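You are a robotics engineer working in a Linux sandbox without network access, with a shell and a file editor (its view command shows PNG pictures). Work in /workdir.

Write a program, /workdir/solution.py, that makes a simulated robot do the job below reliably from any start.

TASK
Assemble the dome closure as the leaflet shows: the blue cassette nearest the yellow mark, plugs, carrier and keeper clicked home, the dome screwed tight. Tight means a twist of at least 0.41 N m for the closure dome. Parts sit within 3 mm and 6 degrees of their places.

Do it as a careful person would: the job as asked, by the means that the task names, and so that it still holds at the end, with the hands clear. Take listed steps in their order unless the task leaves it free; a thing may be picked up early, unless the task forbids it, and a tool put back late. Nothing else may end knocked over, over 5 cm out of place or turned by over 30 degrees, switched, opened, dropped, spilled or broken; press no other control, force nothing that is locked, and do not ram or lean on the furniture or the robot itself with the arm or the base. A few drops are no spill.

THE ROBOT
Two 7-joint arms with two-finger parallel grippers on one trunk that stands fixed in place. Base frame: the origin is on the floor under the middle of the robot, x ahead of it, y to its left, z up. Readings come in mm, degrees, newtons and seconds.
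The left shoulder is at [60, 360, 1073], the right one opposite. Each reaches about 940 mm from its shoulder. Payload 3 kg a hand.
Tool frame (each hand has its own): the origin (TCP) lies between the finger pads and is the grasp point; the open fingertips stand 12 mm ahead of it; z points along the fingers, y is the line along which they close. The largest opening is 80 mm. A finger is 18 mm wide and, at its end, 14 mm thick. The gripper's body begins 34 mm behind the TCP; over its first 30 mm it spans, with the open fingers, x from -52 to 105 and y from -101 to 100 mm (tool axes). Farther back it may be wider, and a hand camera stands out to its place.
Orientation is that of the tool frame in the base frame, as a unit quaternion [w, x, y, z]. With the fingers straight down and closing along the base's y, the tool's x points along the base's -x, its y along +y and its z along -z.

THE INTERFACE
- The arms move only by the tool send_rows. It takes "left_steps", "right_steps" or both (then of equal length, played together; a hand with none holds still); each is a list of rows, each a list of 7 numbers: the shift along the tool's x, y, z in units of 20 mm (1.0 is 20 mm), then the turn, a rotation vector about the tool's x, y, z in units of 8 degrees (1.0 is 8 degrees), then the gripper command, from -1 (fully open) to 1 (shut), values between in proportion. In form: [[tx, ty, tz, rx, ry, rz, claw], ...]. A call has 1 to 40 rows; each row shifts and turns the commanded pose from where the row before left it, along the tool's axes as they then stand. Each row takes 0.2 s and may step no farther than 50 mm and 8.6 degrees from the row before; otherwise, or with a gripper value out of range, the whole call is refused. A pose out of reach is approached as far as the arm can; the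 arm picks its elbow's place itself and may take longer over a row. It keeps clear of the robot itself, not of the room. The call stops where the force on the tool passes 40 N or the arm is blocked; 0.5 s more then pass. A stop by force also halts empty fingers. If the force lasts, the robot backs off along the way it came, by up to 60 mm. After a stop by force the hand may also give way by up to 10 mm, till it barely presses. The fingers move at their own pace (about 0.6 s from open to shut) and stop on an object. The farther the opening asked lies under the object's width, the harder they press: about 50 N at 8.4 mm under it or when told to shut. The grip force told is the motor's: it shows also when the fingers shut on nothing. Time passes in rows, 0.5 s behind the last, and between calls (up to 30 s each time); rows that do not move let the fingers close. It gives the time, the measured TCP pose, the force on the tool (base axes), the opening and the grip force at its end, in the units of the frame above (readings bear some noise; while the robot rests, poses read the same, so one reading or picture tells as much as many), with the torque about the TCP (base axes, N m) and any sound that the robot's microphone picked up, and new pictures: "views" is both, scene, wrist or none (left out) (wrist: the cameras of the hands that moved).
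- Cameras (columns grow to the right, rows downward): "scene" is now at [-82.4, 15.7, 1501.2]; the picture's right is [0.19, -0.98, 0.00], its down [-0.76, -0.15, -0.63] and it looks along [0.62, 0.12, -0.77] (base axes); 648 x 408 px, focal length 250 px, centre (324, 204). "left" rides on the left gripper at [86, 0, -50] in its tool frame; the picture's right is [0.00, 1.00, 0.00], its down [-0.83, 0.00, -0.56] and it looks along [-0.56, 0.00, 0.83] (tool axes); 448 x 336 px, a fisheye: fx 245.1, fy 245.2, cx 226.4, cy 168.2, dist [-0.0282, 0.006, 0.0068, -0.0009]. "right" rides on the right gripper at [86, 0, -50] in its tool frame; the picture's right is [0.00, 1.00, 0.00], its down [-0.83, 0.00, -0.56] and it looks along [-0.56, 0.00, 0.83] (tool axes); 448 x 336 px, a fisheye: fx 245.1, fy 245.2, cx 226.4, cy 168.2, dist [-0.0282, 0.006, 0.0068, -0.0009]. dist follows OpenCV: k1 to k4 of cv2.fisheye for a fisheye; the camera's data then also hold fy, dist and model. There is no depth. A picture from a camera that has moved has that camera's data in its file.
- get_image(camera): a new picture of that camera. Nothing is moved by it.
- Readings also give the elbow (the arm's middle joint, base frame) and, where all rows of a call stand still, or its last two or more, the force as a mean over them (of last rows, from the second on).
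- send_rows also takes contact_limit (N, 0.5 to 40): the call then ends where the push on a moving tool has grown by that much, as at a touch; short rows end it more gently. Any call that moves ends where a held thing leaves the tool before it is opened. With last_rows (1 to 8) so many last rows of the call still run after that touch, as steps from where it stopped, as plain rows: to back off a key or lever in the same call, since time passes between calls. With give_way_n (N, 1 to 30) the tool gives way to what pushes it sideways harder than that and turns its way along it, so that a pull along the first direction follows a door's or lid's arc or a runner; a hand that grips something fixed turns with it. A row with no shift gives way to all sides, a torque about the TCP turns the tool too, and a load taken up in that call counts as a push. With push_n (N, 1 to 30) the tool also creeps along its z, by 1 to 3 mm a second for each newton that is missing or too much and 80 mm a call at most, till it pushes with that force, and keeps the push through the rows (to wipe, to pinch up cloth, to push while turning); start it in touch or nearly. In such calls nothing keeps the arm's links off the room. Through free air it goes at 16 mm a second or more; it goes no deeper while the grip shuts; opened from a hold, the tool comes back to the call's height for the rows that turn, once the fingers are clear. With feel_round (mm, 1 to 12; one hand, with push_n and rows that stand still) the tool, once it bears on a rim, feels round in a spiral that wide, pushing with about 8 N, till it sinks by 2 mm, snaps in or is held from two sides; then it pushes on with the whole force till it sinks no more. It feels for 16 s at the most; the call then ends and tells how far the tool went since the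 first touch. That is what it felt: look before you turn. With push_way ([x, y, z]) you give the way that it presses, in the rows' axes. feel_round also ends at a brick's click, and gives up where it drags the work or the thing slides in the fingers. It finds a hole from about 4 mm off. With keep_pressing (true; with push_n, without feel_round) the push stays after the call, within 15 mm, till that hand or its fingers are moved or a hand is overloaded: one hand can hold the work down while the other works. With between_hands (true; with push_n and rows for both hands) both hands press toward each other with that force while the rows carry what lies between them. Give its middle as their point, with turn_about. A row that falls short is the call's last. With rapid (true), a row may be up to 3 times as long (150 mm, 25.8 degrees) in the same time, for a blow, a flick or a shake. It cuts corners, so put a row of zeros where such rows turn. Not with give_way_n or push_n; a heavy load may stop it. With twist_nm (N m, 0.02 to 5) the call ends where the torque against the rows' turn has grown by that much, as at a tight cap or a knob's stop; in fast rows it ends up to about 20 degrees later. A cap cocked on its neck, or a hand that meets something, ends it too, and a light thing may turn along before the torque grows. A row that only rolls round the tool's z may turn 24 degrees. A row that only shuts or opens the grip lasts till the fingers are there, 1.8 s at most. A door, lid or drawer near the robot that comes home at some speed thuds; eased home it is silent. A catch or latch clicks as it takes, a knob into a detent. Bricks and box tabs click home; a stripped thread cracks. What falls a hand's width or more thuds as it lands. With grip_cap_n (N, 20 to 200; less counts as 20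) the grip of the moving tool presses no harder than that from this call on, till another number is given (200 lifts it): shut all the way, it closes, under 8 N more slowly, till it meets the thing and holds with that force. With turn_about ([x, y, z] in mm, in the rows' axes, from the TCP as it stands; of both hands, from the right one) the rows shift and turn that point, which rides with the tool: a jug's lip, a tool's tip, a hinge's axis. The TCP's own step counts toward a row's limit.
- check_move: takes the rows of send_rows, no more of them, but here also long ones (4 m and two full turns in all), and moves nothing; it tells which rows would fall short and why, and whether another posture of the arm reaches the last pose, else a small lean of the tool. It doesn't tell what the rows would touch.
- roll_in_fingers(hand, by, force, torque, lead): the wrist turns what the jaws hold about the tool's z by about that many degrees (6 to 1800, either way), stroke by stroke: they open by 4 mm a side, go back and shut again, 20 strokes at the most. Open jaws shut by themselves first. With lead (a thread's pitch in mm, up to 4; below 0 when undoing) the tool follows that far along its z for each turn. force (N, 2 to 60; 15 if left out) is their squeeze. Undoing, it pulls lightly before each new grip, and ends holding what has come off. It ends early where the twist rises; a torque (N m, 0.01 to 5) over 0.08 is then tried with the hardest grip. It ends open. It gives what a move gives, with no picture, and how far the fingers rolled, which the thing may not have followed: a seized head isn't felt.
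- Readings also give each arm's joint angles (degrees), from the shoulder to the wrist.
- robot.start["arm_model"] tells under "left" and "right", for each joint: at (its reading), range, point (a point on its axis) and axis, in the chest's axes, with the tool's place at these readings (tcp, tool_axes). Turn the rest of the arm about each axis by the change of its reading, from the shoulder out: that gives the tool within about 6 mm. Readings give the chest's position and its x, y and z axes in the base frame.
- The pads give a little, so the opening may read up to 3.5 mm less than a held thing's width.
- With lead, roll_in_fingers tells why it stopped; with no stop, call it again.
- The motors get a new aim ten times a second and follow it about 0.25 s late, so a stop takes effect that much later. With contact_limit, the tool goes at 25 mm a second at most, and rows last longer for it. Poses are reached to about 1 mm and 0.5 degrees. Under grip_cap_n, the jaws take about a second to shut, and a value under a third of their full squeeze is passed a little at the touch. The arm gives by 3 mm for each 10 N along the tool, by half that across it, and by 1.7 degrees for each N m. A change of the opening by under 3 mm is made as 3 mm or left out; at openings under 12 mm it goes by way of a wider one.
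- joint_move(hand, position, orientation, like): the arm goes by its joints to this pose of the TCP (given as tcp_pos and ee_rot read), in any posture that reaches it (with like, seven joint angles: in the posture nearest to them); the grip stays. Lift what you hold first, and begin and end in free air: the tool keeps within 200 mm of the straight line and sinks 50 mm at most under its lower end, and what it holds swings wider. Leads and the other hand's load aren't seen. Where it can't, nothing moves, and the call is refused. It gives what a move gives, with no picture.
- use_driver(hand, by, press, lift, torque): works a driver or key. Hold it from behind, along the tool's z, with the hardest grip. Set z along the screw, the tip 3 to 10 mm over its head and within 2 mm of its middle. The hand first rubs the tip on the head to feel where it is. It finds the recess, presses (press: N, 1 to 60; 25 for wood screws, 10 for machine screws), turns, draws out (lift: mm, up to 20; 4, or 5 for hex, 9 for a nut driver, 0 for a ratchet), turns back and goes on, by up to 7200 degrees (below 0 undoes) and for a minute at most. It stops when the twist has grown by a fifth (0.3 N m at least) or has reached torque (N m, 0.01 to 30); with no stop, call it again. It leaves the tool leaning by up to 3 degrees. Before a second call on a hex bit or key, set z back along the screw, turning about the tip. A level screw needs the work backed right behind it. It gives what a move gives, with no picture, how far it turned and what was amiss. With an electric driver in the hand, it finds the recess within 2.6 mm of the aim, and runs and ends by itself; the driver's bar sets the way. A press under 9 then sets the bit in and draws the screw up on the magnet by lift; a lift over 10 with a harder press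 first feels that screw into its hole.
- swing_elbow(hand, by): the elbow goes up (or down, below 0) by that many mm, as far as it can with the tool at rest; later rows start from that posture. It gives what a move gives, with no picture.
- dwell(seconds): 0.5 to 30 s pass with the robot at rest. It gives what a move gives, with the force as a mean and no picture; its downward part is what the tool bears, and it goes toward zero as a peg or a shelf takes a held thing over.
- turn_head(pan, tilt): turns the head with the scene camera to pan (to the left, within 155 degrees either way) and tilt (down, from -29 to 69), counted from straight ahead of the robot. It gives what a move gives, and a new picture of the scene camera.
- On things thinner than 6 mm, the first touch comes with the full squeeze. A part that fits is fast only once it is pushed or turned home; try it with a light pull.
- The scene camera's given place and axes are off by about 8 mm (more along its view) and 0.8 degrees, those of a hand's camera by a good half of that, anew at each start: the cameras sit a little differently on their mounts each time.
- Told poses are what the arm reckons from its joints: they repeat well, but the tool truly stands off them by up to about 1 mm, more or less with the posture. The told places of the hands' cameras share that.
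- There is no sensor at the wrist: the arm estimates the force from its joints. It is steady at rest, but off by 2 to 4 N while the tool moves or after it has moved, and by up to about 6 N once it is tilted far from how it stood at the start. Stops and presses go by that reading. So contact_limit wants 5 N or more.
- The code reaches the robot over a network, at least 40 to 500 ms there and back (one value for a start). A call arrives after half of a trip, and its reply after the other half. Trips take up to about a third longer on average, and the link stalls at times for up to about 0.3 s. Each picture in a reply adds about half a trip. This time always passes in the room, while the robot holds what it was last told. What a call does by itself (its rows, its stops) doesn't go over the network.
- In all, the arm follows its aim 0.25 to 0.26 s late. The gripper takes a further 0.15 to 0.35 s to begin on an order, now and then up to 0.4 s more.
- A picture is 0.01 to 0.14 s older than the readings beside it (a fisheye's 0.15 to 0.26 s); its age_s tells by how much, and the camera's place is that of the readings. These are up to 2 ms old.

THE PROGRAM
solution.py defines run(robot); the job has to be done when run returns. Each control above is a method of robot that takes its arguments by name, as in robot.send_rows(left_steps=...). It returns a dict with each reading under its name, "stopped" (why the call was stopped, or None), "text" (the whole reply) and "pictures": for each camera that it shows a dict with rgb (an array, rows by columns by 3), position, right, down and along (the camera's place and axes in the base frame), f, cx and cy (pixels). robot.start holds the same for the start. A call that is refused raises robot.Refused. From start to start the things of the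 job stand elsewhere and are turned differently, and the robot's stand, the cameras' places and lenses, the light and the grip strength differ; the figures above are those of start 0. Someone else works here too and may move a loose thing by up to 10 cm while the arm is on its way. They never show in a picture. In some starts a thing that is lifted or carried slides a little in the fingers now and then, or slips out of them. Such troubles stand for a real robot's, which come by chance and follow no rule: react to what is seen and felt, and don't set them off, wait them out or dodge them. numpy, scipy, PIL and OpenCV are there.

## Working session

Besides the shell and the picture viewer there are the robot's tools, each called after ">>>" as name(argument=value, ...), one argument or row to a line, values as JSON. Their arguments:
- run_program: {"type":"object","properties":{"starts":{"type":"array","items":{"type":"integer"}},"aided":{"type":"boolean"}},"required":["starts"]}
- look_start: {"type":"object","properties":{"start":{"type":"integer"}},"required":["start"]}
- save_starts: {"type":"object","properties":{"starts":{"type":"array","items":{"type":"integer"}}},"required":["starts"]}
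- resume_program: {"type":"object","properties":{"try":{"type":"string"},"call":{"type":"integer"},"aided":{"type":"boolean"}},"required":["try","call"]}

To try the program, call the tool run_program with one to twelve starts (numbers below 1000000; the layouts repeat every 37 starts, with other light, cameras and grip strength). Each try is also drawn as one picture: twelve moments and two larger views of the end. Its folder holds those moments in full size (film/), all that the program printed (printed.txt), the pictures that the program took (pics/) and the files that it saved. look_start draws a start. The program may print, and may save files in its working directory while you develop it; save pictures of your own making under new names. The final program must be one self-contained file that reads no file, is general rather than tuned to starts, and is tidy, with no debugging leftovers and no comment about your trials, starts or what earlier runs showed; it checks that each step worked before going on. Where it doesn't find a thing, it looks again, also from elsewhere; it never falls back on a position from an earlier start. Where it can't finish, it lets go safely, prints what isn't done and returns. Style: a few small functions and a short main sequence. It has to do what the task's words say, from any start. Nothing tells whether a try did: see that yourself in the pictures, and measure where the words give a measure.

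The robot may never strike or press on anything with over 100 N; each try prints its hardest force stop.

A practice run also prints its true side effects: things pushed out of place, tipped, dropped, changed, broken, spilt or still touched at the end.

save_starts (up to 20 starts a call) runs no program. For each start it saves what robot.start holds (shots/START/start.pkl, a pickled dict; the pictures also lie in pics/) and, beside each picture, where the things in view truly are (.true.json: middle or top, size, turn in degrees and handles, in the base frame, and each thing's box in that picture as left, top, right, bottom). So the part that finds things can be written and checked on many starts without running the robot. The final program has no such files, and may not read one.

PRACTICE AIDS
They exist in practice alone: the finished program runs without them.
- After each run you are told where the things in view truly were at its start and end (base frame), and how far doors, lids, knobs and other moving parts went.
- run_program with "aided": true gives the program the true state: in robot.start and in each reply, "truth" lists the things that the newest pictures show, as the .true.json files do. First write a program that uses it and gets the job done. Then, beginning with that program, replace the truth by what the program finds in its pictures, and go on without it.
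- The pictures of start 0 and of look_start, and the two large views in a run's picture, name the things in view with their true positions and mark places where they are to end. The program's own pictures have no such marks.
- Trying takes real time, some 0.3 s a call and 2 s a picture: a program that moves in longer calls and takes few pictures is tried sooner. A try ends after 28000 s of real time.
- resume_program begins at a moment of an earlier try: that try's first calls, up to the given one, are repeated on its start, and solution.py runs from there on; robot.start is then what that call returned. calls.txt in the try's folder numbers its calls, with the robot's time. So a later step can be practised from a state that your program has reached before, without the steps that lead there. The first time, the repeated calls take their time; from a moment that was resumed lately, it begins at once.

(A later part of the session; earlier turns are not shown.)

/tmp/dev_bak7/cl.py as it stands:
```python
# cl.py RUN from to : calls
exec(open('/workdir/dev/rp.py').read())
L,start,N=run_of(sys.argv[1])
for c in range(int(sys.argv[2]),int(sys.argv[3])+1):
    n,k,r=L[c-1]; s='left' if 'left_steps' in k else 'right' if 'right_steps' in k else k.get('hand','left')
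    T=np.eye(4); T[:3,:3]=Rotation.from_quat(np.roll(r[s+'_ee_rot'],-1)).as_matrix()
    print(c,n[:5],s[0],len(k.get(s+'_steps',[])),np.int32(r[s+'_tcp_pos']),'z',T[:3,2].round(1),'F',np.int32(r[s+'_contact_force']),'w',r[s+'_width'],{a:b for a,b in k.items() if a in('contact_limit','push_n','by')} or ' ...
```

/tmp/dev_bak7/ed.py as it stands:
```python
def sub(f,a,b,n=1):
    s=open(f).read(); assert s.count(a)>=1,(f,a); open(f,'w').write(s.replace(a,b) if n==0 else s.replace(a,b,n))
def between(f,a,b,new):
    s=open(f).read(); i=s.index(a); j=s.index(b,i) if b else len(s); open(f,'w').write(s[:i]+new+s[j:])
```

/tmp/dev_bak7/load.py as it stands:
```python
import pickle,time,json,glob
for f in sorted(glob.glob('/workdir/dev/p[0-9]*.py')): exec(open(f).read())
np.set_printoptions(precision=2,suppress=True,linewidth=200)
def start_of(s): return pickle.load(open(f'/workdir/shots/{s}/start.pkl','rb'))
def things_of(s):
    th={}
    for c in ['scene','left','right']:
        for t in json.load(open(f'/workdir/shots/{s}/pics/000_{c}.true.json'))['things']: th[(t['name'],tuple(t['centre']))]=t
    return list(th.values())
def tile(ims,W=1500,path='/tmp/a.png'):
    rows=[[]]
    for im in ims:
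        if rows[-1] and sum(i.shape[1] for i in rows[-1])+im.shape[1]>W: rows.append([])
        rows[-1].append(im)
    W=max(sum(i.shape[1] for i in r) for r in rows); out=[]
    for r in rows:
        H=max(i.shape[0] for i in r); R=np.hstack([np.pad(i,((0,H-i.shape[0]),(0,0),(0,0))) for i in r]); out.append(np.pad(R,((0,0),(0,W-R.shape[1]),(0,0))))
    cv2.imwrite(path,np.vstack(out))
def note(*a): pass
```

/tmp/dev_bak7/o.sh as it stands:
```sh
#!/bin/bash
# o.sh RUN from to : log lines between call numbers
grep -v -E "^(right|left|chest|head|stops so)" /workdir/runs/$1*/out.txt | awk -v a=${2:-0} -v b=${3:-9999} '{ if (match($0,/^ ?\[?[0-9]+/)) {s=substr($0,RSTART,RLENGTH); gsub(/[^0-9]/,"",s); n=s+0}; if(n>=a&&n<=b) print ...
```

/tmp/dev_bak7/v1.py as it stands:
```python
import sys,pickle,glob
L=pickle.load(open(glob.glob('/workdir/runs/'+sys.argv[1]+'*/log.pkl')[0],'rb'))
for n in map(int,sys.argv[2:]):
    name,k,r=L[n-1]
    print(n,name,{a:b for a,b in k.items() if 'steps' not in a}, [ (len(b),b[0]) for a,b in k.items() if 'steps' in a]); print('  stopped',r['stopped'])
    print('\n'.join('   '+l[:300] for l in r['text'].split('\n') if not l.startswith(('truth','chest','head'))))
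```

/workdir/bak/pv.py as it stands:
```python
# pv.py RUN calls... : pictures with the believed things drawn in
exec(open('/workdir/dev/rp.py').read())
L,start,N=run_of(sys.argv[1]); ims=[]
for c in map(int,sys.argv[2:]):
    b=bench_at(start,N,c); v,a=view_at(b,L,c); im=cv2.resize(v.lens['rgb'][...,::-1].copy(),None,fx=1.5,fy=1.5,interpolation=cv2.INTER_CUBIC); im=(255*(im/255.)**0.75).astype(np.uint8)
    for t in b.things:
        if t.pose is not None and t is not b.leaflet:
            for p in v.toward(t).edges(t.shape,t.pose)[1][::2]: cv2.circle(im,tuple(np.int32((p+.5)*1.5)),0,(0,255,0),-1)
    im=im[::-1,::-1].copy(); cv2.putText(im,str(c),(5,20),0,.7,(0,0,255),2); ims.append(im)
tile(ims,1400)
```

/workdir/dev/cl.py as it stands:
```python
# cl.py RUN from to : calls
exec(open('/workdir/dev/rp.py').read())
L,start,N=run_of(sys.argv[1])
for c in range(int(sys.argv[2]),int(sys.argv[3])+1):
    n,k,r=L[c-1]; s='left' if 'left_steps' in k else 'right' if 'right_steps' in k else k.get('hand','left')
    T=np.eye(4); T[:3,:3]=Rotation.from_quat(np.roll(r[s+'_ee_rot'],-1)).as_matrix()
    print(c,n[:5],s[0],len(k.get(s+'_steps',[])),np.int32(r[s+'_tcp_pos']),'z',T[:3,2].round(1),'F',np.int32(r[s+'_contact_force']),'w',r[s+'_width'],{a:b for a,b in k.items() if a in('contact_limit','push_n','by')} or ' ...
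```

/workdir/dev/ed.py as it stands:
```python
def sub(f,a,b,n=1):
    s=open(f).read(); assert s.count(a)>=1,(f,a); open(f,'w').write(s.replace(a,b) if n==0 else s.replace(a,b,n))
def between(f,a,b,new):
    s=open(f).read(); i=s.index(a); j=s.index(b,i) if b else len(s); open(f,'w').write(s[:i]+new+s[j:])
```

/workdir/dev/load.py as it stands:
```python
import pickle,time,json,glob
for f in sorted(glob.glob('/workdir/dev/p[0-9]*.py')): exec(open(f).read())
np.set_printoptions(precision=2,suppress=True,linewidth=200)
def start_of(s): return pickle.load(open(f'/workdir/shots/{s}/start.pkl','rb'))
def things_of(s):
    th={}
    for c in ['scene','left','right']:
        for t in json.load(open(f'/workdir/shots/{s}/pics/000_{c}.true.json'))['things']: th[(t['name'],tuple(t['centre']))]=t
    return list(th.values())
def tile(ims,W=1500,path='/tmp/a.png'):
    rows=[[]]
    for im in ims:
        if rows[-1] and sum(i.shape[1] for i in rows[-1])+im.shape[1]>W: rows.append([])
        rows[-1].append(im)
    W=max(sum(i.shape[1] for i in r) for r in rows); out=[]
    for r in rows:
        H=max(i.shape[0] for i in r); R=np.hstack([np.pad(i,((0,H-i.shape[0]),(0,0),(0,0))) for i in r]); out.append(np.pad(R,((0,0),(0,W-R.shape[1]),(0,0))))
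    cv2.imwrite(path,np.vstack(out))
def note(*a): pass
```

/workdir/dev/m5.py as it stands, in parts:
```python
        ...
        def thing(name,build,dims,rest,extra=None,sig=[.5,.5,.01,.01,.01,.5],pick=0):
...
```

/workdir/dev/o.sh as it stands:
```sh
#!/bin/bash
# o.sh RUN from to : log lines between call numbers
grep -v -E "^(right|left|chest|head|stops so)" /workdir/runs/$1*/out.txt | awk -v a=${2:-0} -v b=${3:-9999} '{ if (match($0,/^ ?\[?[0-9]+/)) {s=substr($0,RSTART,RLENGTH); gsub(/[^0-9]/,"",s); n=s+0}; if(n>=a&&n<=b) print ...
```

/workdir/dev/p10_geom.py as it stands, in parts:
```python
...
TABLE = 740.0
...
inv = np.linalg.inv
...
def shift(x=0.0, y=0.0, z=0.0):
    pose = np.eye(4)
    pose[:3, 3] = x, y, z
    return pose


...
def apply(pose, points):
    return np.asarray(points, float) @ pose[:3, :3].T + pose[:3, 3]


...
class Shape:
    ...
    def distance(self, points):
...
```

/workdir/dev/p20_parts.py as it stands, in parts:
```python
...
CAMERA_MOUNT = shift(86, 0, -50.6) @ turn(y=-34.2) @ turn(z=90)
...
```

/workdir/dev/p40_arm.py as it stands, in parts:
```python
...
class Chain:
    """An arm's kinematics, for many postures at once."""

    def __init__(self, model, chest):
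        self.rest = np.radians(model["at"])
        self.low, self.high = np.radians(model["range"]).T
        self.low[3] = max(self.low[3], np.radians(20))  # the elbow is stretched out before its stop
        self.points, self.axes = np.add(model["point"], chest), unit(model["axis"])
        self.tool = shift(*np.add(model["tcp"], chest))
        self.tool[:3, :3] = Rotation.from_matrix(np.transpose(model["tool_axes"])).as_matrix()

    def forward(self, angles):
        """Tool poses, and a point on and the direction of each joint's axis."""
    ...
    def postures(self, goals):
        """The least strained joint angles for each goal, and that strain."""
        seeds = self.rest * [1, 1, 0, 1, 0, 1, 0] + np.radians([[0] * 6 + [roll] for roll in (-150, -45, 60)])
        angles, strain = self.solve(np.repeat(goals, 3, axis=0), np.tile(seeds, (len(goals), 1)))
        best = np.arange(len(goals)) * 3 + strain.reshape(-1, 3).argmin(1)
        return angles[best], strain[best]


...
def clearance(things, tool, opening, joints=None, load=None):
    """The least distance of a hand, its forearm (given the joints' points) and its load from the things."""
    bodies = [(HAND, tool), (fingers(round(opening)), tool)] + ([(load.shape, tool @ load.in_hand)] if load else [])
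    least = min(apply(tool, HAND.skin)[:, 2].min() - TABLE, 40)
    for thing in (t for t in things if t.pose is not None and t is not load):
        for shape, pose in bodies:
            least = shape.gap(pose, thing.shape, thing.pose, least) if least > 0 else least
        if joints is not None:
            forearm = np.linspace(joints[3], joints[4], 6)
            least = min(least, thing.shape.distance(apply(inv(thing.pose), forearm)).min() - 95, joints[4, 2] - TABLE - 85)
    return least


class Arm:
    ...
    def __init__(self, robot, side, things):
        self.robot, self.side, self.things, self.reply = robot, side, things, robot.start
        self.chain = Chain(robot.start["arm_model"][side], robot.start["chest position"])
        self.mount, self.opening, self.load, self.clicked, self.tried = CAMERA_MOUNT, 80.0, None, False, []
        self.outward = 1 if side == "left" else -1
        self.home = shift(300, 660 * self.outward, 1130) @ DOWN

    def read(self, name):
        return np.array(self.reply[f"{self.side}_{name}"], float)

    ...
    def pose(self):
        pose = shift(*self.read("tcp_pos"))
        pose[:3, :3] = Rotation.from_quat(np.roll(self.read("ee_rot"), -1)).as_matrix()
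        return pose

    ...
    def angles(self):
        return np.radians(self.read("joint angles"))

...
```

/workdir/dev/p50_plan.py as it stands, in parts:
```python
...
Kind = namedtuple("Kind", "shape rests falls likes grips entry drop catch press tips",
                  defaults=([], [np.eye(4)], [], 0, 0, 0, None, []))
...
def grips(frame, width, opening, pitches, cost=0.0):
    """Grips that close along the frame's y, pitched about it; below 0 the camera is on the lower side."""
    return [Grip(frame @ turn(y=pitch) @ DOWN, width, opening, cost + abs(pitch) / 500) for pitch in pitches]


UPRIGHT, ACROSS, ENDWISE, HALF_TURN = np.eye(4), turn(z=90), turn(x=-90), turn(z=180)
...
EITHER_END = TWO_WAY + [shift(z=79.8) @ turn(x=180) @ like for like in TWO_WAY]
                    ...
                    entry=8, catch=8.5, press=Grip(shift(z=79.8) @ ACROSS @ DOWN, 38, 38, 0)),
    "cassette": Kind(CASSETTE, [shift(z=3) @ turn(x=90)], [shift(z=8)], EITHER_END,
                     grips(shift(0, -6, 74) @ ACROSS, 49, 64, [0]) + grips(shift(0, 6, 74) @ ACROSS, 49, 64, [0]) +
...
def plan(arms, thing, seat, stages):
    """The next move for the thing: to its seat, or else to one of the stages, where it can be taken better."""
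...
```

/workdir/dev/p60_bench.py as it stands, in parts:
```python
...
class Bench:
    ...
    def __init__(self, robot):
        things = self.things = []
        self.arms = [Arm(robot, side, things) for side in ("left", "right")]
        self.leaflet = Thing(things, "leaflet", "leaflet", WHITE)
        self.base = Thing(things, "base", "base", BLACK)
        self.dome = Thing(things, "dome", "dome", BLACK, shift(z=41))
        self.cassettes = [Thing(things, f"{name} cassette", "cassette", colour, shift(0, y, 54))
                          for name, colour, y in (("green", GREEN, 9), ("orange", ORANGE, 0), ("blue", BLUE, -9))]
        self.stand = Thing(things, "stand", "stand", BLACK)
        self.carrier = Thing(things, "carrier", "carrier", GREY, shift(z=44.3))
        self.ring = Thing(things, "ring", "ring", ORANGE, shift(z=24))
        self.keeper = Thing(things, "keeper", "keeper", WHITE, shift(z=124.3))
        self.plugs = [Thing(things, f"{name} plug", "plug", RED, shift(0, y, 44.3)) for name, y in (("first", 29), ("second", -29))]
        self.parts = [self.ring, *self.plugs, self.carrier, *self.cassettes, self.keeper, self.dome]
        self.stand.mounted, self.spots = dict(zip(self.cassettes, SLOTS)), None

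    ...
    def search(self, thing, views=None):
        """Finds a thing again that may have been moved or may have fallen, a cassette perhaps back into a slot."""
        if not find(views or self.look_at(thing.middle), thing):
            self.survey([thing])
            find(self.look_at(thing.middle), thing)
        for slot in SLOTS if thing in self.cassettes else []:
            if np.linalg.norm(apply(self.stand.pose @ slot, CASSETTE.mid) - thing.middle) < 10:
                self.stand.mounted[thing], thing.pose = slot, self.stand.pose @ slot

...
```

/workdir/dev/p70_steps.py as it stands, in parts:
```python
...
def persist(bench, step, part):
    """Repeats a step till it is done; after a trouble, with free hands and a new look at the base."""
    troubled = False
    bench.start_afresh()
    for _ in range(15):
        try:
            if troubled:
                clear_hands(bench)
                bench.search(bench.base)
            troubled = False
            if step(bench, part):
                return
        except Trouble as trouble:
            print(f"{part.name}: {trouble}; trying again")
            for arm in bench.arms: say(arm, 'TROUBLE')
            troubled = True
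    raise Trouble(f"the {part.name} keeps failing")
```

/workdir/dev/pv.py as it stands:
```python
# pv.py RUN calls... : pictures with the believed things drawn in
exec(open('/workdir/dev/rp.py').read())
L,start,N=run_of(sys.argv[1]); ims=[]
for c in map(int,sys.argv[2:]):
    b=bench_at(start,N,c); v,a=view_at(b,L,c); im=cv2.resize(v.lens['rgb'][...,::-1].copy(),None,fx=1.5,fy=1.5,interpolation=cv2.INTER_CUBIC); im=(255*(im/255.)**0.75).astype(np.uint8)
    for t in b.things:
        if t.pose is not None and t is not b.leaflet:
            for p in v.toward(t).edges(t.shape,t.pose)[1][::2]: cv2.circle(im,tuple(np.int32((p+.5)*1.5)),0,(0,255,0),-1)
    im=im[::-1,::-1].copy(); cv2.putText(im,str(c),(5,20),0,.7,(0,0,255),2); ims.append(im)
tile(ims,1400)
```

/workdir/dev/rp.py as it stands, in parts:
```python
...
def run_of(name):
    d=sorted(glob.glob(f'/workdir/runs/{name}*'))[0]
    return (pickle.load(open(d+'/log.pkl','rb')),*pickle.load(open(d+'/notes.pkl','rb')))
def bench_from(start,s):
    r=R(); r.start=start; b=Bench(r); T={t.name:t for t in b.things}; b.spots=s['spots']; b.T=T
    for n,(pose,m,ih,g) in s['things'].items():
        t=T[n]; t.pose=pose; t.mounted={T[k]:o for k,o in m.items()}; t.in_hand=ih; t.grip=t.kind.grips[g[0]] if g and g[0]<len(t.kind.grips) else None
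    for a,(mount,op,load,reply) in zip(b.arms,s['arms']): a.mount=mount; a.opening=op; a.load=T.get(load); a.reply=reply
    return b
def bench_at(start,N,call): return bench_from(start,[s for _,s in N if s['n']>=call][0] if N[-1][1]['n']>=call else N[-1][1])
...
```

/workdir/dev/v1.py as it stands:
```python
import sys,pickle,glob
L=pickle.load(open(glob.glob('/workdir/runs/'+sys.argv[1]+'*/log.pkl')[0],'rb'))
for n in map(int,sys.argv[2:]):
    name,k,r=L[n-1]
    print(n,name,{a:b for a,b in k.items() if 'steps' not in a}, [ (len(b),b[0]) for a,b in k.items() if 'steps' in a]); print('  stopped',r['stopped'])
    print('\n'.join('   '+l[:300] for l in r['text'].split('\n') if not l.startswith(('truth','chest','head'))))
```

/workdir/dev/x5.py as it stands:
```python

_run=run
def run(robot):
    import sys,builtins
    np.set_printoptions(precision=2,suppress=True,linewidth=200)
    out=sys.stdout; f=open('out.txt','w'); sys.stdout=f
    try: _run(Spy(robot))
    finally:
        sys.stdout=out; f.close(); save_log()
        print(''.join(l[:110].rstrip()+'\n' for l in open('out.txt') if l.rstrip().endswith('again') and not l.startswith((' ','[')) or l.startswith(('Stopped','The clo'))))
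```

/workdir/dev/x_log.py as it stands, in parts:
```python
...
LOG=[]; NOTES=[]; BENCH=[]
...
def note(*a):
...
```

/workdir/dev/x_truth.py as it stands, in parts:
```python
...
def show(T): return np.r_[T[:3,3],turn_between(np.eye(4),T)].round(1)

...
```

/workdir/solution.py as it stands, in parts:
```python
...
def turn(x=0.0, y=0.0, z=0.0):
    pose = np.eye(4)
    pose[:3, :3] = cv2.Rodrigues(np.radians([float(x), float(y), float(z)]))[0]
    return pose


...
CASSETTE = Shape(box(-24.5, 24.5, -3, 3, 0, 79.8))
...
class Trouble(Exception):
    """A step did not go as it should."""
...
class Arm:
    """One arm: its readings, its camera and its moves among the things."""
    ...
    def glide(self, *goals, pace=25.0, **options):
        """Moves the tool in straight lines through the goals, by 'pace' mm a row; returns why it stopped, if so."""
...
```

```bash
cd /workdir/dev; export OMP_NUM_THREADS=1 OPENBLAS_NUM_THREADS=1; ./o.sh 038_start97 440 600 250 | grep -v "loose\|push\| off " | head -50
```

```text
 440 keeper tracked q0.48 n143 [0.3 -0.3 0.4 -0. 0. -0. ] E[-0. -0. 0.]
 443 keeper held q0.50 n116 [0.1 -0.1 -0.1 0. -0.2 -0.1] E[1. -1. 0.]
 450 keeper held q0.73 n116 [0.1 -0.1 -0.1 0. -0.4 0. ] E[-0. -1. -0.]
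 450 base tracked q0.64 n806 [-0.4 0.2 0. -0. -0. -0.3] E[0. 0. -0.]
 452 keeper held q0.76 n116 [0.1 -0.1 -0.1 0. -0.4 0. ] E[-0. -1. 0.]
 452 base tracked q0.63 n756 [-0.2 -0.1 0.1 -0. 0. -0.1] E[-0. 0. -0.]
[454] in (0, 0) [594.4 63.8 879.3] F[-1. -0. 0.] w30.6 touch 
 475 dome found q0.92 n177 [-0.3 0.6 -0.2 -0.3 -0. -0. ] E[0. -0. -0.]
 475 PLAN dome right [3] 0.8 direct
 482 dome tracked q0.67 n87 [0. -0.2 0.3 0.1 0. 0. ] E[0. -1. 0.]
dome: stopped in row 2 (right hand): the arm was blocked (forearm on something outside); the commanded pose is now the measured one; trying again
[485] TROUBLE [299.9 659.4 1130.8] F[0. -1. -0.] w41.4 
[485] TROUBLE [771.4 24. 795.5] F[-1. -1. 2.] w62.1 the right forearm leant on something, up to 46 N | hardest press of base, trunk or arm so far: 46 N | the arm was blocked (forearm o
 503 base found q0.53 n1051 [0.7 -0.1 -0. 0. -0. 0.6] E[-0. -0. -0.]
 509 dome found q0.85 n212 [0.1 0.5 -0. -0.1 0. -0. ] E[0. -0. 1.]
 509 PLAN dome right [4] 1.4 direct
 527 dome tracked q0.80 n57 [-0.5 -0.6 -0.2 0.1 0. 0. ] E[-0. -1. 1.]
 530 dome tracked q0.64 n33 [-0.2 -0.1 0.3 0. 0. -0. ] E[-0. -1. 1.]
 533 dome held q0.67 n33 [0. 0.1 -0.2 -0. 0.1 -0.4] E[-0. -1. 1.]
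 539 dome held q0.60 n33 [0. 0. -0.1 -0. 0.1 -0.2] E[0. -2. 0.]
 541 dome held q0.64 n33 [0. 0.1 -0.1 -0. 0. -0.3] E[0. -2. 0.]
[543] in (0, 0) [598.5 57.1 921.7] F[-0. 2. 4.] w47.0 hardest press of base, trunk or arm so far: 46 N | touch 
 546 dome seated q0.82 n56 [-0.2 -1. 0. 0. -0.1 -0. ] E[-1. -1. -0.]
 546 SLIDE left [594.6 63.9 740. -0.1 -0.1 -132.1] [510. 0. 740. 0. 0. 180.]
 562 base tracked q0.58 n297 [-0.6 -0.1 -0.1 -0. 0. 0.1] E[-1. -0. -0.]
 565 base tracked q0.53 n223 [0.2 -0.1 0. -0. -0. 0. ] E[-1. -0. -0.]
 577 base found q0.55 n399 [2.9 2.9 0. -0. -0. 1.3] E[-0. 1. 0.]
 584 base tracked q0.59 n292 [-0.2 -0.2 0.1 -0. 0. -0.5] E[-0. 1. 0.]
 587 base tracked q0.61 n220 [0. -0.4 0.2 -0. 0. -0.2] E[-0. 0. 0.]
 598 dome down q0.45 n196 [0. -1.6 -0.4 0.2 -0.2 -0. ] E[-0. -1. -0.]
 598 base tracked q0.50 n419 [0.3 -1.4 -0.1 -0. -0. 0. ] E[0. -1. 0.]
[600] rolled [512.9 1.3 916.9] F[2. -0. 0.] w71.5 hardest press of base, trunk or arm so far: 46 N | fingers rolled: 900.0 | strokes: 7
```

```bash
cd /workdir/dev; export OMP_NUM_THREADS=1 OPENBLAS_NUM_THREADS=1; python cl.py 038_start97 476 490 j | cut -c1-210; python v1.py 038_start97 485 | cut -c1-400 | grep -v truth; grep -l "leant on" /workdir/runs/03[4-9]*/out.txt; cat > w9.py <<'EOF'
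exec(open('/workdir/dev/rp.py').read())
np.set_printoptions(precision=0,suppress=True,linewidth=220)
L,start,N=run_of(sys.argv[1])
for c in map(int,sys.argv[3:]):
    b=bench_at(start,N,c); a=b.arms[sys.argv[2]=='r']; a.reply=L[c-1][2]
    P=a.chain.forward(a.angles[None])[1][0]; plan=a.chain.postures(a.pose[None])[0]; Q=a.chain.forward(plan)[1][0]
    print(c,'real',np.degrees(a.angles),'elbow',P[3],'wrist',P[4],P[6],'| plan',np.degrees(plan[0]),Q[3],Q[4])
    fa=np.linspace(P[3],P[4],20)
    print('   ',{t.name:round(float(t.shape.distance(apply(inv(t.pose),fa)).min())) for t in b.things if t.pose is not None}, 'clear',clearance([t for t in b.things if t is not b.dome],a.pose,a.width,P))
EOF
python w9.py 038_start97 r 482 483 484 485
```

```text
476 send_ r 1 [791 -46 940] z [-0.  0. -1.] F [ 0 -1  0] w 80.0    [  17   60   12   43  -11   76 -168]
477 joint r 0 [776 -20 903] z [ 0.1 -0.1 -1. ] F [ 1 -1  1] w 80.0    [  18   56   15   58  -26   64 -129]
478 joint r 0 [761   5 867] z [ 0.3 -0.2 -0.9] F [ 0 -1  1] w 80.0    [ 26  55   6  66 -31  53 -94]
479 joint r 0 [746  32 830] z [ 0.4 -0.2 -0.9] F [0 0 0] w 80.0    [ 34  55  -2  72 -36  42 -61]
480 send_ r 1 [746  31 830] z [ 0.4 -0.2 -0.9] F [ 0 -1  1] w 80.0 {'contact_limit': 12}   [ 34  55  -1  72 -35  42 -62]
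481 send_ r 1 [746  31 830] z [ 0.4 -0.2 -0.9] F [-1 -1  1] w 62.1    [ 34  55  -1  72 -36  42 -62]
482 send_ r 1 [746  31 830] z [ 0.4 -0.2 -0.9] F [-1 -1  1] w 62.1    [ 34  55  -1  72 -36  42 -62]
483 send_ r 3 [758  26 809] z [ 0.4 -0.2 -0.9] F [0 0 2] w 62.1 {'contact_limit': 15}   [ 33  59  -1  68 -35  42 -63]
484 send_ r 6 [770  23 795] z [ 0.4 -0.2 -0.9] F [-1  0  1] w 62.1 {'contact_limit': 12}   [ 33  63  -2  64 -35  41 -63]
485 send_ r 2 [771  24 795] z [ 0.4 -0.2 -0.9] F [ 0 -1  2] w 62.1 {'contact_limit': 12} row 2 (right hand): the arm was blocked (forearm on somethi  [ 32  63  -2  64 -35  40 -63]
486 send_ r 4 [749  33 836] z [ 0.4 -0.2 -0.9] F [0 0 1] w 62.1    [ 34  55  -1  72 -36  41 -62]
487 send_ r 1 [749  33 837] z [ 0.4 -0.2 -0.9] F [-1  0  1] w 62.1    [ 34  55  -1  72 -36  41 -62]
488 joint r 0 [674 -82 885] z [ 0.3 -0.3 -0.9] F [ 1 -1  0] w 62.1    [ 27  32   1 103 -40  42 -41]
489 joint r 0 [ 599 -197  934] z [ 0.2 -0.4 -0.9] F [0 0 0] w 62.1    [ 10  13  11 124 -38  46 -28]
490 joint r 0 [ 524 -313  983] z [ 0.1 -0.3 -0.9] F [0 0 1] w 62.1    [ 22  -6 -11 140 -28  49 -26]
485 send_rows {'contact_limit': 12} [(2, [-0.050240238921122685, 0.11942287901512713, 0.17031162112298545, -0.046132442842648905, -0.007019251128605289, -0.02968665522578614, -0.55])]
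  stopped stopped in row 2 (right hand): the arm was blocked (forearm on something outside); the commanded pose is now the measured one
   t: 745.9
   left_tcp_pos: [300.3, 659.1, 1130.7]
   left_ee_rot: [-0.004, 0.001, 1.0, 0.003]
   left_contact_force: [1.4, 1.6, 0.0]
   left_torque: [-0.03, 0.22, -0.15]
   left_width: 41.4
   left_grip_force: 0.0
   left_joint angles: [-43.1, -31.6, -6.8, 140.5, -4.2, 71.0, -47.5]
   left_elbow: [-17.1, 302.0, 1385.0]
   right_tcp_pos: [771.4, 24.0, 795.5]
   right_ee_rot: [-0.021, 0.842, -0.476, 0.252]
   right_contact_force: [-0.8, -1.2, 2.5]
   right_torque: [0.26, -0.07, -0.01]
   right_width: 62.1
   right_grip_force: 0.0
   right_joint angles: [32.7, 63.3, -2.0, 64.8, -35.7, 40.8, -63.8]
   right_elbow: [330.0, -190.2, 1141.2]
   right joints allow a turn about the tool's z of: [210.0, -150.0]
   the right forearm leant on something, up to 46 N
   hardest press of base, trunk or arm so far: 46 N
   stops so far: 1
   stopped in row 2 (right hand): the arm was blocked (forearm on something outside); the commanded pose is now the measured one
/workdir/runs/037_start72/out.txt
/workdir/runs/038_start97/out.txt
482 real [ 34.  56.  -2.  73. -36.  42. -63.] elbow [ 316. -189. 1183.] wrist [ 612.    0. 1008.] [703.  53. 918.] | plan [ 33.  56.   0.  73. -38.  43. -62.] [ 318. -192. 1182.] [ 613.   -0. 1009.]
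    {'leaflet': 351, 'base': 220, 'dome': 237, 'green cassette': 142, 'orange cassette': 145, 'blue cassette': 149, 'stand': 321, 'carrier': 162, 'ring': 237, 'keeper': 137, 'first plug': 206, 'second plug': 220} clear 29.989934354027728
483 real [ 34.  60.  -2.  68. -36.  42. -63.] elbow [ 324. -188. 1160.] wrist [623.  -2. 987.] [715.  49. 897.] | plan [ 33.  60.  -0.  68. -37.  43. -62.] [ 326. -191. 1160.] [624.  -3. 988.]
    {'leaflet': 336, 'base': 199, 'dome': 213, 'green cassette': 126, 'orange cassette': 130, 'blue cassette': 135, 'stand': 310, 'carrier': 145, 'ring': 216, 'keeper': 120, 'first plug': 185, 'second plug': 203} clear 25.401807872287904
484 real [ 33.  63.  -2.  64. -36.  41. -63.] elbow [ 330. -188. 1141.] wrist [633.  -6. 970.] [726.  46. 882.] | plan [ 32.  63.  -1.  65. -37.  42. -63.] [ 331. -191. 1142.] [633.  -8. 971.]
    {'leaflet': 325, 'base': 184, 'dome': 194, 'green cassette': 116, 'orange cassette': 121, 'blue cassette': 126, 'stand': 302, 'carrier': 133, 'ring': 200, 'keeper': 110, 'first plug': 170, 'second plug': 192} clear 15.243250697775608
485 real [ 33.  63.  -2.  65. -36.  41. -64.] elbow [ 330. -190. 1141.] wrist [633.  -8. 969.] [727.  44. 882.] | plan [ 32.  63.  -1.  65. -37.  41. -63.] [ 332. -192. 1141.] [634.  -9. 970.]
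    {'leaflet': 326, 'base': 184, 'dome': 193, 'green cassette': 116, 'orange cassette': 121, 'blue cassette': 127, 'stand': 304, 'carrier': 133, 'ring': 200, 'keeper': 111, 'first plug': 170, 'second plug': 193} clear 15.722766844343596
```

```bash
cd /workdir/dev; export OMP_NUM_THREADS=1 OPENBLAS_NUM_THREADS=1; cat > w10.py <<'EOF'
exec(open('/workdir/dev/rp.py').read())
L,start,N=run_of('038_start97')
for s in('left','right'):
    m=start['arm_model'][s]; print(s,np.round(m['point']),np.round(m['axis'],2),m['at'],sep='\n')
b=bench_at(start,N,485); a=b.arms[1]; a.reply=L[484][2]
_,P,A=a.chain.forward(a.angles[None]); P=P[0];A=A[0]
print(P,A[5]); 
for k in(-100,-80,-60,0,60,80,100):
    p=P[5]+k*A[5]; print(k,p,min((round(float(t.shape.distance(apply(inv(t.pose),p)))),t.name) for t in b.things))
EOF
python w10.py; ls /workdir/runs/038_start97/film
```

```text
left
[[ 60. 360.   0.]
 [ 60. 360.   0.]
 [ -8. 378. 308.]
 [ 67. 349. 326.]
 [412. 224. 188.]
 [412. 224. 188.]
 [495. 194.  81.]]
[[ 0.    0.   -1.  ]
 [ 0.25  0.97  0.  ]
 [ 0.22 -0.06 -0.97]
 [ 0.35  0.94  0.02]
 [-0.79  0.28  0.54]
 [ 0.34  0.94  0.  ]
 [ 0.   -0.    1.  ]]
[14.44, -12.94, 6.19, 135.61, 1.64, 57.28, 19.53]
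right
[[  60. -360.    0.]
 [  60. -360.    0.]
 [ 128. -344.  308.]
 [ 205. -320.  290.]
 [ 555. -208.  151.]
 [ 555. -208.  151.]
 [ 638. -182.   44.]]
[[ 0.    0.    1.  ]
 [-0.23  0.97  0.  ]
 [ 0.21  0.05  0.98]
 [-0.3   0.95  0.02]
 [ 0.8   0.26 -0.54]
 [-0.31  0.95 -0.  ]
 [-0.   -0.   -1.  ]]
[13.24, 12.75, 4.17, 110.17, -1.18, 57.15, 17.93]
[[  60.   -359.8  1072.9 ]
 [  60.   -359.8  1072.9 ]
 [ 297.57 -207.29 1214.86]
 [ 330.31 -189.72 1141.15]
 [ 633.23   -8.31  969.32]
 [ 633.23   -8.31  969.32]
 [ 726.88   44.34  881.9 ]] [-0.73  0.49 -0.48]
-100 [ 705.83  -57.11 1017.76] (203, 'dome')
-80 [ 691.31  -47.35 1008.07] (185, 'keeper')
-60 [676.79 -37.59 998.38] (166, 'keeper')
0 [633.23  -8.31 969.32] (111, 'keeper')
60 [589.67  20.98 940.25] (64, 'keeper')
80 [575.14  30.74 930.56] (53, 'keeper')
100 [560.62  40.5  920.87] (45, 'keeper')
00_0s.png
01_49s.png
02_71s.png
03_138s.png
04_197s.png
05_248s.png
06_342s.png
07_424s.png
08_585s.png
09_802s.png
10_890s.png
11_1082s.png
```

View /workdir/start0/pics/000_scene.png

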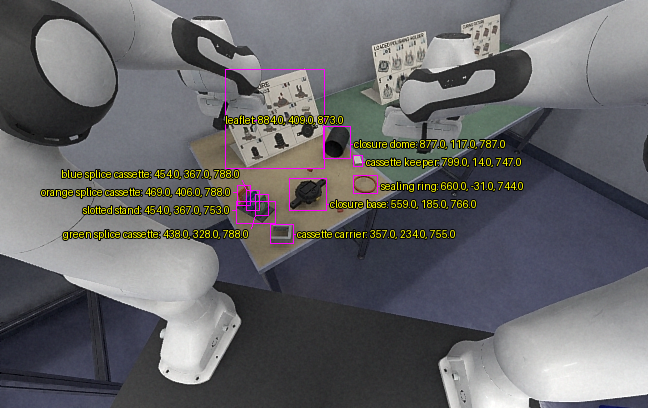

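```bash
cd /workdir/dev; export OMP_NUM_THREADS=1 OPENBLAS_NUM_THREADS=1; cat > /tmp/e.py <<'EOF'
import sys; sys.path.insert(0,'/workdir/dev')
from ed import *
sub('p40_arm.py','def __init__(self, model, chest):','def __init__(self, model, chest, outward):')
sub('p40_arm.py','''        self.tool = shift(*np.add(model["tcp"], chest))''','''        self.points[5] -= 90 * outward * self.axes[5]  # in the wrist's housing, which stands out on the inner side
        self.tool = shift(*np.add(model["tcp"], chest))''')
between('p40_arm.py','        if joints is not None:\n            forearm','    return least','''        for end, radius in () if joints is None else ((joints[4], 85), (joints[5], 65)):
            forearm = apply(inv(thing.pose), np.linspace(joints[3], end, 8))
            least = min(least, thing.shape.distance(forearm).min() - radius, end[2] - TABLE - radius)
''')
between('p40_arm.py','        self.chain = Chain(','        self.home =','''        self.outward = 1 if side == "left" else -1
        self.chain = Chain(robot.start["arm_model"][side], robot.start["chest position"], self.outward)
        self.mount, self.opening, self.load, self.clicked, self.tried = CAMERA_MOUNT, 80.0, None, False, []
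''')
EOF
python /tmp/e.py; cat > w11.py <<'EOF'
exec(open('/workdir/dev/rp.py').read())
for d in sorted(glob.glob('/workdir/runs/03[78]*')):
    name=d.split('/')[-1]; L,start,N=run_of(name); best=[(999,)]*3
    for rec,s in N:
        b=bench_from(start,s)
        for c in range(s['n'],min(s['n']+3,len(L))):
          for a in b.arms:
            a.reply=L[c-1][2]
            if a.pose[2,3]>950: continue
            P=a.chain.forward(a.angles[None])[1][0]
            for j in(0,1):
                fa=np.linspace(P[3],P[4+j],12)
                m=min([(round(float(t.shape.distance(apply(inv(t.pose),fa)).min())),t.name,c) for t in b.things if t.pose is not None and t is not a.load]+[(round(P[4+j,2]-TABLE),'table',c)])
                best[j]=min(best[j],m)
    print(name,best[:2],flush=True)
EOF
timeout 500 python w11.py
```

```text
037_start43 [(120, 'keeper', 557), (79, 'keeper', 525)]
037_start47 [(101, 'keeper', 573), (55, 'keeper', 575)]
037_start54 [(114, 'first plug', 177), (97, 'base', 105)]
037_start56 [(161, 'dome', 613), (131, 'dome', 558)]
037_start67 [(999,), (999,)]
037_start68 [(140, 'leaflet', 115), (149, 'green cassette', 307)]
037_start69 [(156, 'dome', 489), (151, 'keeper', 261)]
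037_start71 [(155, 'stand', 521), (90, 'stand', 521)]
037_start72 [(130, 'second plug', 409), (83, 'first plug', 409)]
037_start73 [(141, 'keeper', 459), (92, 'keeper', 459)]
038_start104 [(171, 'dome', 582), (146, 'dome', 552)]
038_start105 [(141, 'leaflet', 116), (149, 'green cassette', 327)]
038_start109 [(155, 'keeper', 475), (140, 'base', 288)]
038_start79 [(143, 'orange cassette', 119), (150, 'dome', 507)]
038_start81 [(172, 'first plug', 282), (122, 'first plug', 282)]
038_start82 [(141, 'orange cassette', 78), (96, 'green cassette', 459)]
038_start85 [(133, 'blue cassette', 314), (113, 'stand', 684)]
038_start87 [(102, 'dome', 455), (72, 'dome', 458)]
038_start88 [(159, 'dome', 527), (106, 'carrier', 174)]
038_start93 [(143, 'dome', 635), (91, 'dome', 615)]
038_start96 [(155, 'dome', 189), (142, 'keeper', 533)]
038_start97 [(110, 'keeper', 484), (49, 'keeper', 484)]
```

```bash
cd /workdir/dev; export OMP_NUM_THREADS=1 OPENBLAS_NUM_THREADS=1; cat > w12.py <<'EOF'
exec(open('/workdir/dev/rp.py').read())
np.set_printoptions(precision=0,suppress=True,linewidth=220)
nruns=0
for f in sorted(glob.glob('/workdir/runs/03*/notes.pkl')):
    name=f.split('/')[-2]; L,start,N=run_of(name); nruns+=1
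    for i,(n,k,r) in enumerate(L):
        if 'left the tool' in (r['stopped'] or ''):
            side='left' if 'left_steps' in k else 'right' if 'right_steps' in k else k.get('hand')
            s=[s for _,s in N if s['n']<=i+1][-1]; load=s['arms'][side=='right'][2] or [x for x in N if x[1]['n']>i][0][1]['arms'][side=='right'][2]
            g=max(j for j in range(i) if 'grip_cap_n' in L[j][1])
            key=(load or '?').split()[0] if 'plug' not in (load or '') else 'plug'
            P=np.array(r[side+'_tcp_pos']); after=[t for x in L[i+3:i+60] for t in (x[2].get('truth') or []) if key in t['name']]
            t=min(after[:6],key=lambda t:np.linalg.norm(np.array(t['centre'])[:2]-P[:2]),default=None)
            print(name,i+1,load,n[:5],f"{r['t']-L[g][2]['t']:.0f}s after grip, moved",P-L[g][2][side+'_tcp_pos'],'->',t and (t['centre'],t.get('tilt')))
print(nruns)
EOF
python w12.py
```

```text
030_start41 45 ring send_ 5s after grip, moved [20. 26. 50.] -> ([376.0, -229.0, 744.0], 0)
031_start41 77 first plug send_ 5s after grip, moved [28. -2. 50.] -> ([299.0, -10.0, 748.0], 90)
031_start41 174 carrier send_ 6s after grip, moved [63. 32. 69.] -> ([322.0, -78.0, 755.0], 90)
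031_start41 260 carrier send_ 6s after grip, moved [33. 30. 62.] -> ([394.0, -116.0, 755.0], 90)
031_start41 465 None send_ 1s after grip, moved [-0. -0. 41.] -> None
031_start52 47 None send_ 2s after grip, moved [-0. -0. 45.] -> None
034_start39 111 first plug joint 8s after grip, moved [-20.  54.  32.] -> ([498.0, -12.0, 751.0], 180)
034_start55 357 None send_ 1s after grip, moved [-1. -0. 36.] -> None
036_start55 85 ring joint 10s after grip, moved [ 24. 225.  86.] -> ([575.0, 95.0, 779.0], 13)
037_start68 519 dome joint 6s after grip, moved [-24.  27.  63.] -> ([802.0, -73.0, 787.0], 90)
037_start72 131 first plug joint 10s after grip, moved [-218.   29.   61.] -> ([445.0, 186.0, 748.0], 90)
038_start81 238 carrier joint 20s after grip, moved [  7. -77.  88.] -> ([499.0, -2.0, 755.0], 90)
038_start81 336 green cassette joint 7s after grip, moved [-50. -40.  70.] -> ([375.0, 247.0, 764.0], 90)
038_start85 232 None send_ 2s after grip, moved [-1.  0. 45.] -> None
038_start88 89 ring send_ 13s after grip, moved [ 32. 235.  60.] -> ([708.0, 138.0, 768.0], 0)
038_start96 94 ring joint 6s after grip, moved [15. 37. 78.] -> ([407.0, -170.0, 744.0], 0)
60
```

```bash
cd /workdir/dev; cat mkres.py; cat x_res.py | cut -c1-250 | head -20; cat x6.py; python pv.py 038_start81 363; python cl.py 038_start81 352 364 | cut -c1-120; sed -n '355,358p' /workdir/runs/038_start81/calls.txt | cut -c1-150
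```

```text
# mkres.py START -> x_res.py with arm model and first truth embedded (dev only)
exec(open('/workdir/dev/load.py').read())
import sys
s=int(sys.argv[1]); st=start_of(s)
open('x_res.py','w').write(f"\nMODEL={st['arm_model']!r}\nCHEST={st['chest position']!r}\nTRUTH={things_of(s)!r}\n")

MODEL={'left': {'at': [8.32, -8.28, 6.35, 132.3, 1.09, 55.91, 14.0], 'range': [[-164.0, 164.0], [-99.0, 99.0], [-164.0, 164.0], [6.0, 174.0], [-164.0, 164.0], [-33.0, 179.0], [-209.0, 119.0]], 'point': [[60.0, 360.0, 0.0], [60.0, 360.0, 0.0], [15.0, 
CHEST=[-0.0, -0.0, 1072.9]
TRUTH=[{'name': 'closure base', 'centre': [707.0, 33.0, 766.0], 'size': [186.0, 106.0, 52.0], 'yaw': 158.0, 'tilt': 0, 'foot_top_z': [740.0, 792.0], 'box': [314, 129, 384, 224]}, {'name': 'blue splice cassette', 'centre': [599.0, 190.0, 788.0], 'size

def run(robot):
    import time
    np.set_printoptions(precision=1,suppress=True,linewidth=200)
    b=Bench(Spy(robot)); a=b.arms[1]; a.park(); b.arms[0].park()
    T=turn(y=-45)@DOWN
    for goal in (shift(710,-40,830)@T, shift(592,152,900)@turn(z=119)@turn(y=45)@DOWN@turn(z=0), shift(592,152,900)@turn(z=-61)@turn(y=45)@DOWN, shift(710,-40,830)@turn(z=180)@turn(y=45)@DOWN, a.home):
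        ang,st=a.chain.postures(goal[None]); goal=lifted(goal,100) if goal is not a.home else goal; ang,st=a.chain.postures(goal[None])
        if not np.isfinite(st[0]): print('unreachable'); continue
        n=len(LOG); t0=time.time()
        try: a.travel(goal)
        except Trouble as e: print(e)
        print('planned',np.degrees(ang[0]).round(),'real s',round(time.time()-t0,1))
        for i in range(n,len(LOG)):
            nm,k,r=LOG[i]; print('  ',nm[:5],round(r['t']-LOG[i-1][2]['t'],1),np.int32(r['right_joint angles']),np.int32(np.subtract(r['right_joint angles'],k['like'])) if 'like' in k else '',(np.subtract(r['right_tcp_pos'],k['position'])) if 'like' in k else '')
    print([l for l in LOG[-2][2]['text'].split('\n') if not l.startswith(('left','right_','truth'))])
352 joint r 0 [ 312 -107 1003] z [ 0. -0. -1.] F [0 0 1] w 11.1    
353 joint r 0 [316  28 972] z [ 0. -0. -1.] F [-1  2  0] w 11.1    
354 joint r 0 [319 167 939] z [-0. -0. -1.] F [-1  1  2] w 11.1    
355 send_ r 1 [318 167 940] z [-0. -0. -1.] F [-1  1  2] w 11.1 {'contact_limit': 12}   
356 send_ r 1 [318 167 940] z [-0. -0. -1.] F [-1  1  1] w 80.1    
357 send_ r 1 [318 167 940] z [-0. -0. -1.] F [-1  1  1] w 80.1    
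358 send_ r 1 [318 167 940] z [-0. -0. -1.] F [-1  1  1] w 80.1    
359 joint r 0 [430 245 939] z [-0. -0. -1.] F [0 2 0] w 80.1    
360 send_ r 1 [431 246 939] z [-0. -0. -1.] F [0 1 1] w 80.1 {'contact_limit': 12}   
361 send_ r 1 [431 246 939] z [-0. -0. -1.] F [0 1 1] w 80.1    
362 send_ r 1 [431 246 939] z [-0. -0. -1.] F [0 1 1] w 80.1    
363 send_ r 1 [431 246 939] z [-0. -0. -1.] F [0 1 1] w 80.1    
364 joint r 0 [409  95 972] z [ 0. -0. -1.] F [0 1 1] w 80.1    
355 609.0 s send_rows
356 610.5 s send_rows
357 611.4 s send_rows
358 617.4 s send_rowsTraceback (most recent call last):
  File "/workdir/dev/pv.py", line 5, in <module>
    b=bench_at(start,N,c); v,a=view_at(b,L,c); im=cv2.resize(v.lens['rgb'][...,::-1].copy(),None,fx=1.5,fy=1.5,interpolation=cv2.INTER_CUBIC); im=(255*(im/255.)**0.75).astype(np.uint8)
                               ~~~~~~~^^^^^^^
  File "<string>", line 17, in view_at
IndexError: list index out of range
```

```bash
cd /workdir/dev; export OMP_NUM_THREADS=1 OPENBLAS_NUM_THREADS=1; cat > /tmp/e.py <<'EOF'
import sys; sys.path.insert(0,'/workdir/dev')
from ed import *
between('p50_plan.py','    "cassette": Kind(','    "keeper"','''    "cassette": Kind(CASSETTE, [shift(z=3) @ turn(x=90)], [shift(z=8), UPRIGHT, shift(z=24.5) @ turn(y=90)], EITHER_END,
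                     grips(shift(0, -6, 74) @ ACROSS, 49, 64, [0]) + grips(shift(0, 6, 74) @ ACROSS, 49, 64, [0]) +
                     grips(shift(0, 12, 80) @ ACROSS, 49, 64, [-45], 0.5) + grips(shift(0, 11, 40) @ ACROSS, 49, 64, [-90]) +
                     grips(shift(-22, 0, 40), 6, 26, [-90], 1.0),
                     entry=58, catch=12, tips=[turn(x=45), turn(x=-45), turn(x=20) @ turn(y=90)]),
''')
sub('p60_bench.py','thing.middle) < 10:','thing.middle) < 14:')
EOF
python /tmp/e.py; cat > x_chaos.py <<'EOF'

# dev only: let parts fall now and then, to practise picking them up again
import random
CHAOS=dict(left={}, rng=None, fuse=None)
_order=Arm.order
def order(self,control,**k):
    if CHAOS['rng'] is None: CHAOS['rng']=random.Random(int(sum(self.robot.start['left_tcp_pos'])*10))
    rng=CHAOS['rng']; part=self.load
    if part is None or self.opening!=0: CHAOS['fuse']=None
    elif CHAOS['fuse'] is None:
        p=0.9 if 'cassette' in part.name else 0.5
        CHAOS['fuse']=rng.choice([0,1,2,3,3,3,4,4]) if CHAOS['left'].setdefault(part.name,1) and rng.random()<p else 99
    elif CHAOS['fuse']<50: CHAOS['fuse']-=1
    if part is not None and CHAOS['fuse'] is not None and CHAOS['fuse']<=0 and (self.pose[2,3]-CHAOS.get('z',0))>20:
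        CHAOS['left'][part.name]=0; CHAOS['fuse']=99
        if 'position' in k:
            a=self.pose; t=rng.uniform(.1,.9); g=shift(*(np.array(k['position'])-a[:3,3])*t)@a
            self.glide(g)
        w=self.width; claw=1-(w+8)/40
        _order(self,self.robot.send_rows,**{self.side+'_steps':[[0]*6+[claw]]*3})
        note('CHAOS',part.name,show(part.pose))
        raise Trouble('dropped on purpose')
    if 'grip_cap_n' in k: CHAOS['z']=self.pose[2,3]
    return _order(self,control,**k)
Arm.order=order
_persist=persist
def persist(bench,step,part):
    try: _persist(bench,step,part)
    except Trouble as e:
        tr=[(t['name'],t['centre'],t['tilt']) for _,_,r in LOG[-200:] for t in (r.get('truth') or []) if part.name.split()[-1 if 'plug' in part.name else 0] in t['name']]
        raise Trouble(f'{part.name} FAILED {tr[-1:]}')
EOF
sed 's/for _ in range(15):/for _ in range(8):/' p70_steps.py > /tmp/p70.py; cat p00* p10* p20* p30* p40* p50* p55* p60* /tmp/p70.py p80* x_truth.py x_log.py x_chaos.py x5.py > ../solution.py; python -m py_compile ../solution.py; rm -rf ../__pycache__; timeout 500 python t8.py "[37,43,47,56,59,70,44,51]" | cut -c1-200
```

```text
37 22s ri:r0(0.8) pl:l8(2.7)l0(1.7) pl:r0(1.5) ca:r9(1.7)l0(0.7) gr:r0(0.7) or:l1(1.0) bl:l1(1.1) ke:l2(0.9) do:r5(4.5)r3(0.4)
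43 12s ri:r0(0.8) pl:l0(0.9) pl:r0(2.9) ca:l0(0.7) gr:r0(0.6) or:l1(0.7) bl:r0(0.8) ke:r0(0.7) do:XX
47 36s ri:r0(0.8) pl:l9(2.5)r0(1.1) pl:l9(2.4)r0(1.1) ca:l2(3.0)r0(0.9) gr:l1(0.7) or:l1(0.7) bl:l1(0.8) ke:r0(0.7) do:l6(5.0)l2(0.3)
56 62s ri:r0(1.2) pl:l8(3.6)r0(2.4) pl:r5(4.0)r0(2.5) ca:l2(2.3)l0(1.4) gr:r0(0.6) or:r0(0.8) bl:r0(0.8) ke:r5(1.1) do:r3(0.9)
59 61s ri:l0(0.8) pl:r0(1.2) pl:r0(1.8) ca:r5(0.6)r0(2.6)r1(0.3) gr:r1(0.6) or:l1(0.7) bl:r0(0.7) ke:r1(0.7) do:r4(0.8)
70 13s ri:r1(1.4) pl:l0(1.3) pl:l0(0.9) ca:r2(1.5)r0(0.6) gr:l1(0.6) or:l1(0.8) bl:l1(0.8) ke:l0(0.6) do:l6(5.4)l3(0.3)
44 19s ri:r0(0.8) pl:r0(0.9) pl:r4(2.5)l0(1.3) ca:r0(0.6) gr:r0(0.6) or:l1(1.8)r1(0.9) bl:r1(1.0) ke:r2(1.2) do:r3(0.7)
51 28s ri:r0(0.9) pl:r9(2.1)l0(1.0) pl:r9(2.2)l0(1.1) ca:l0(0.4) gr:l1(0.6) or:l0(0.8) bl:l0(0.7) ke:l0(0.7) do:r4(2.3)
```

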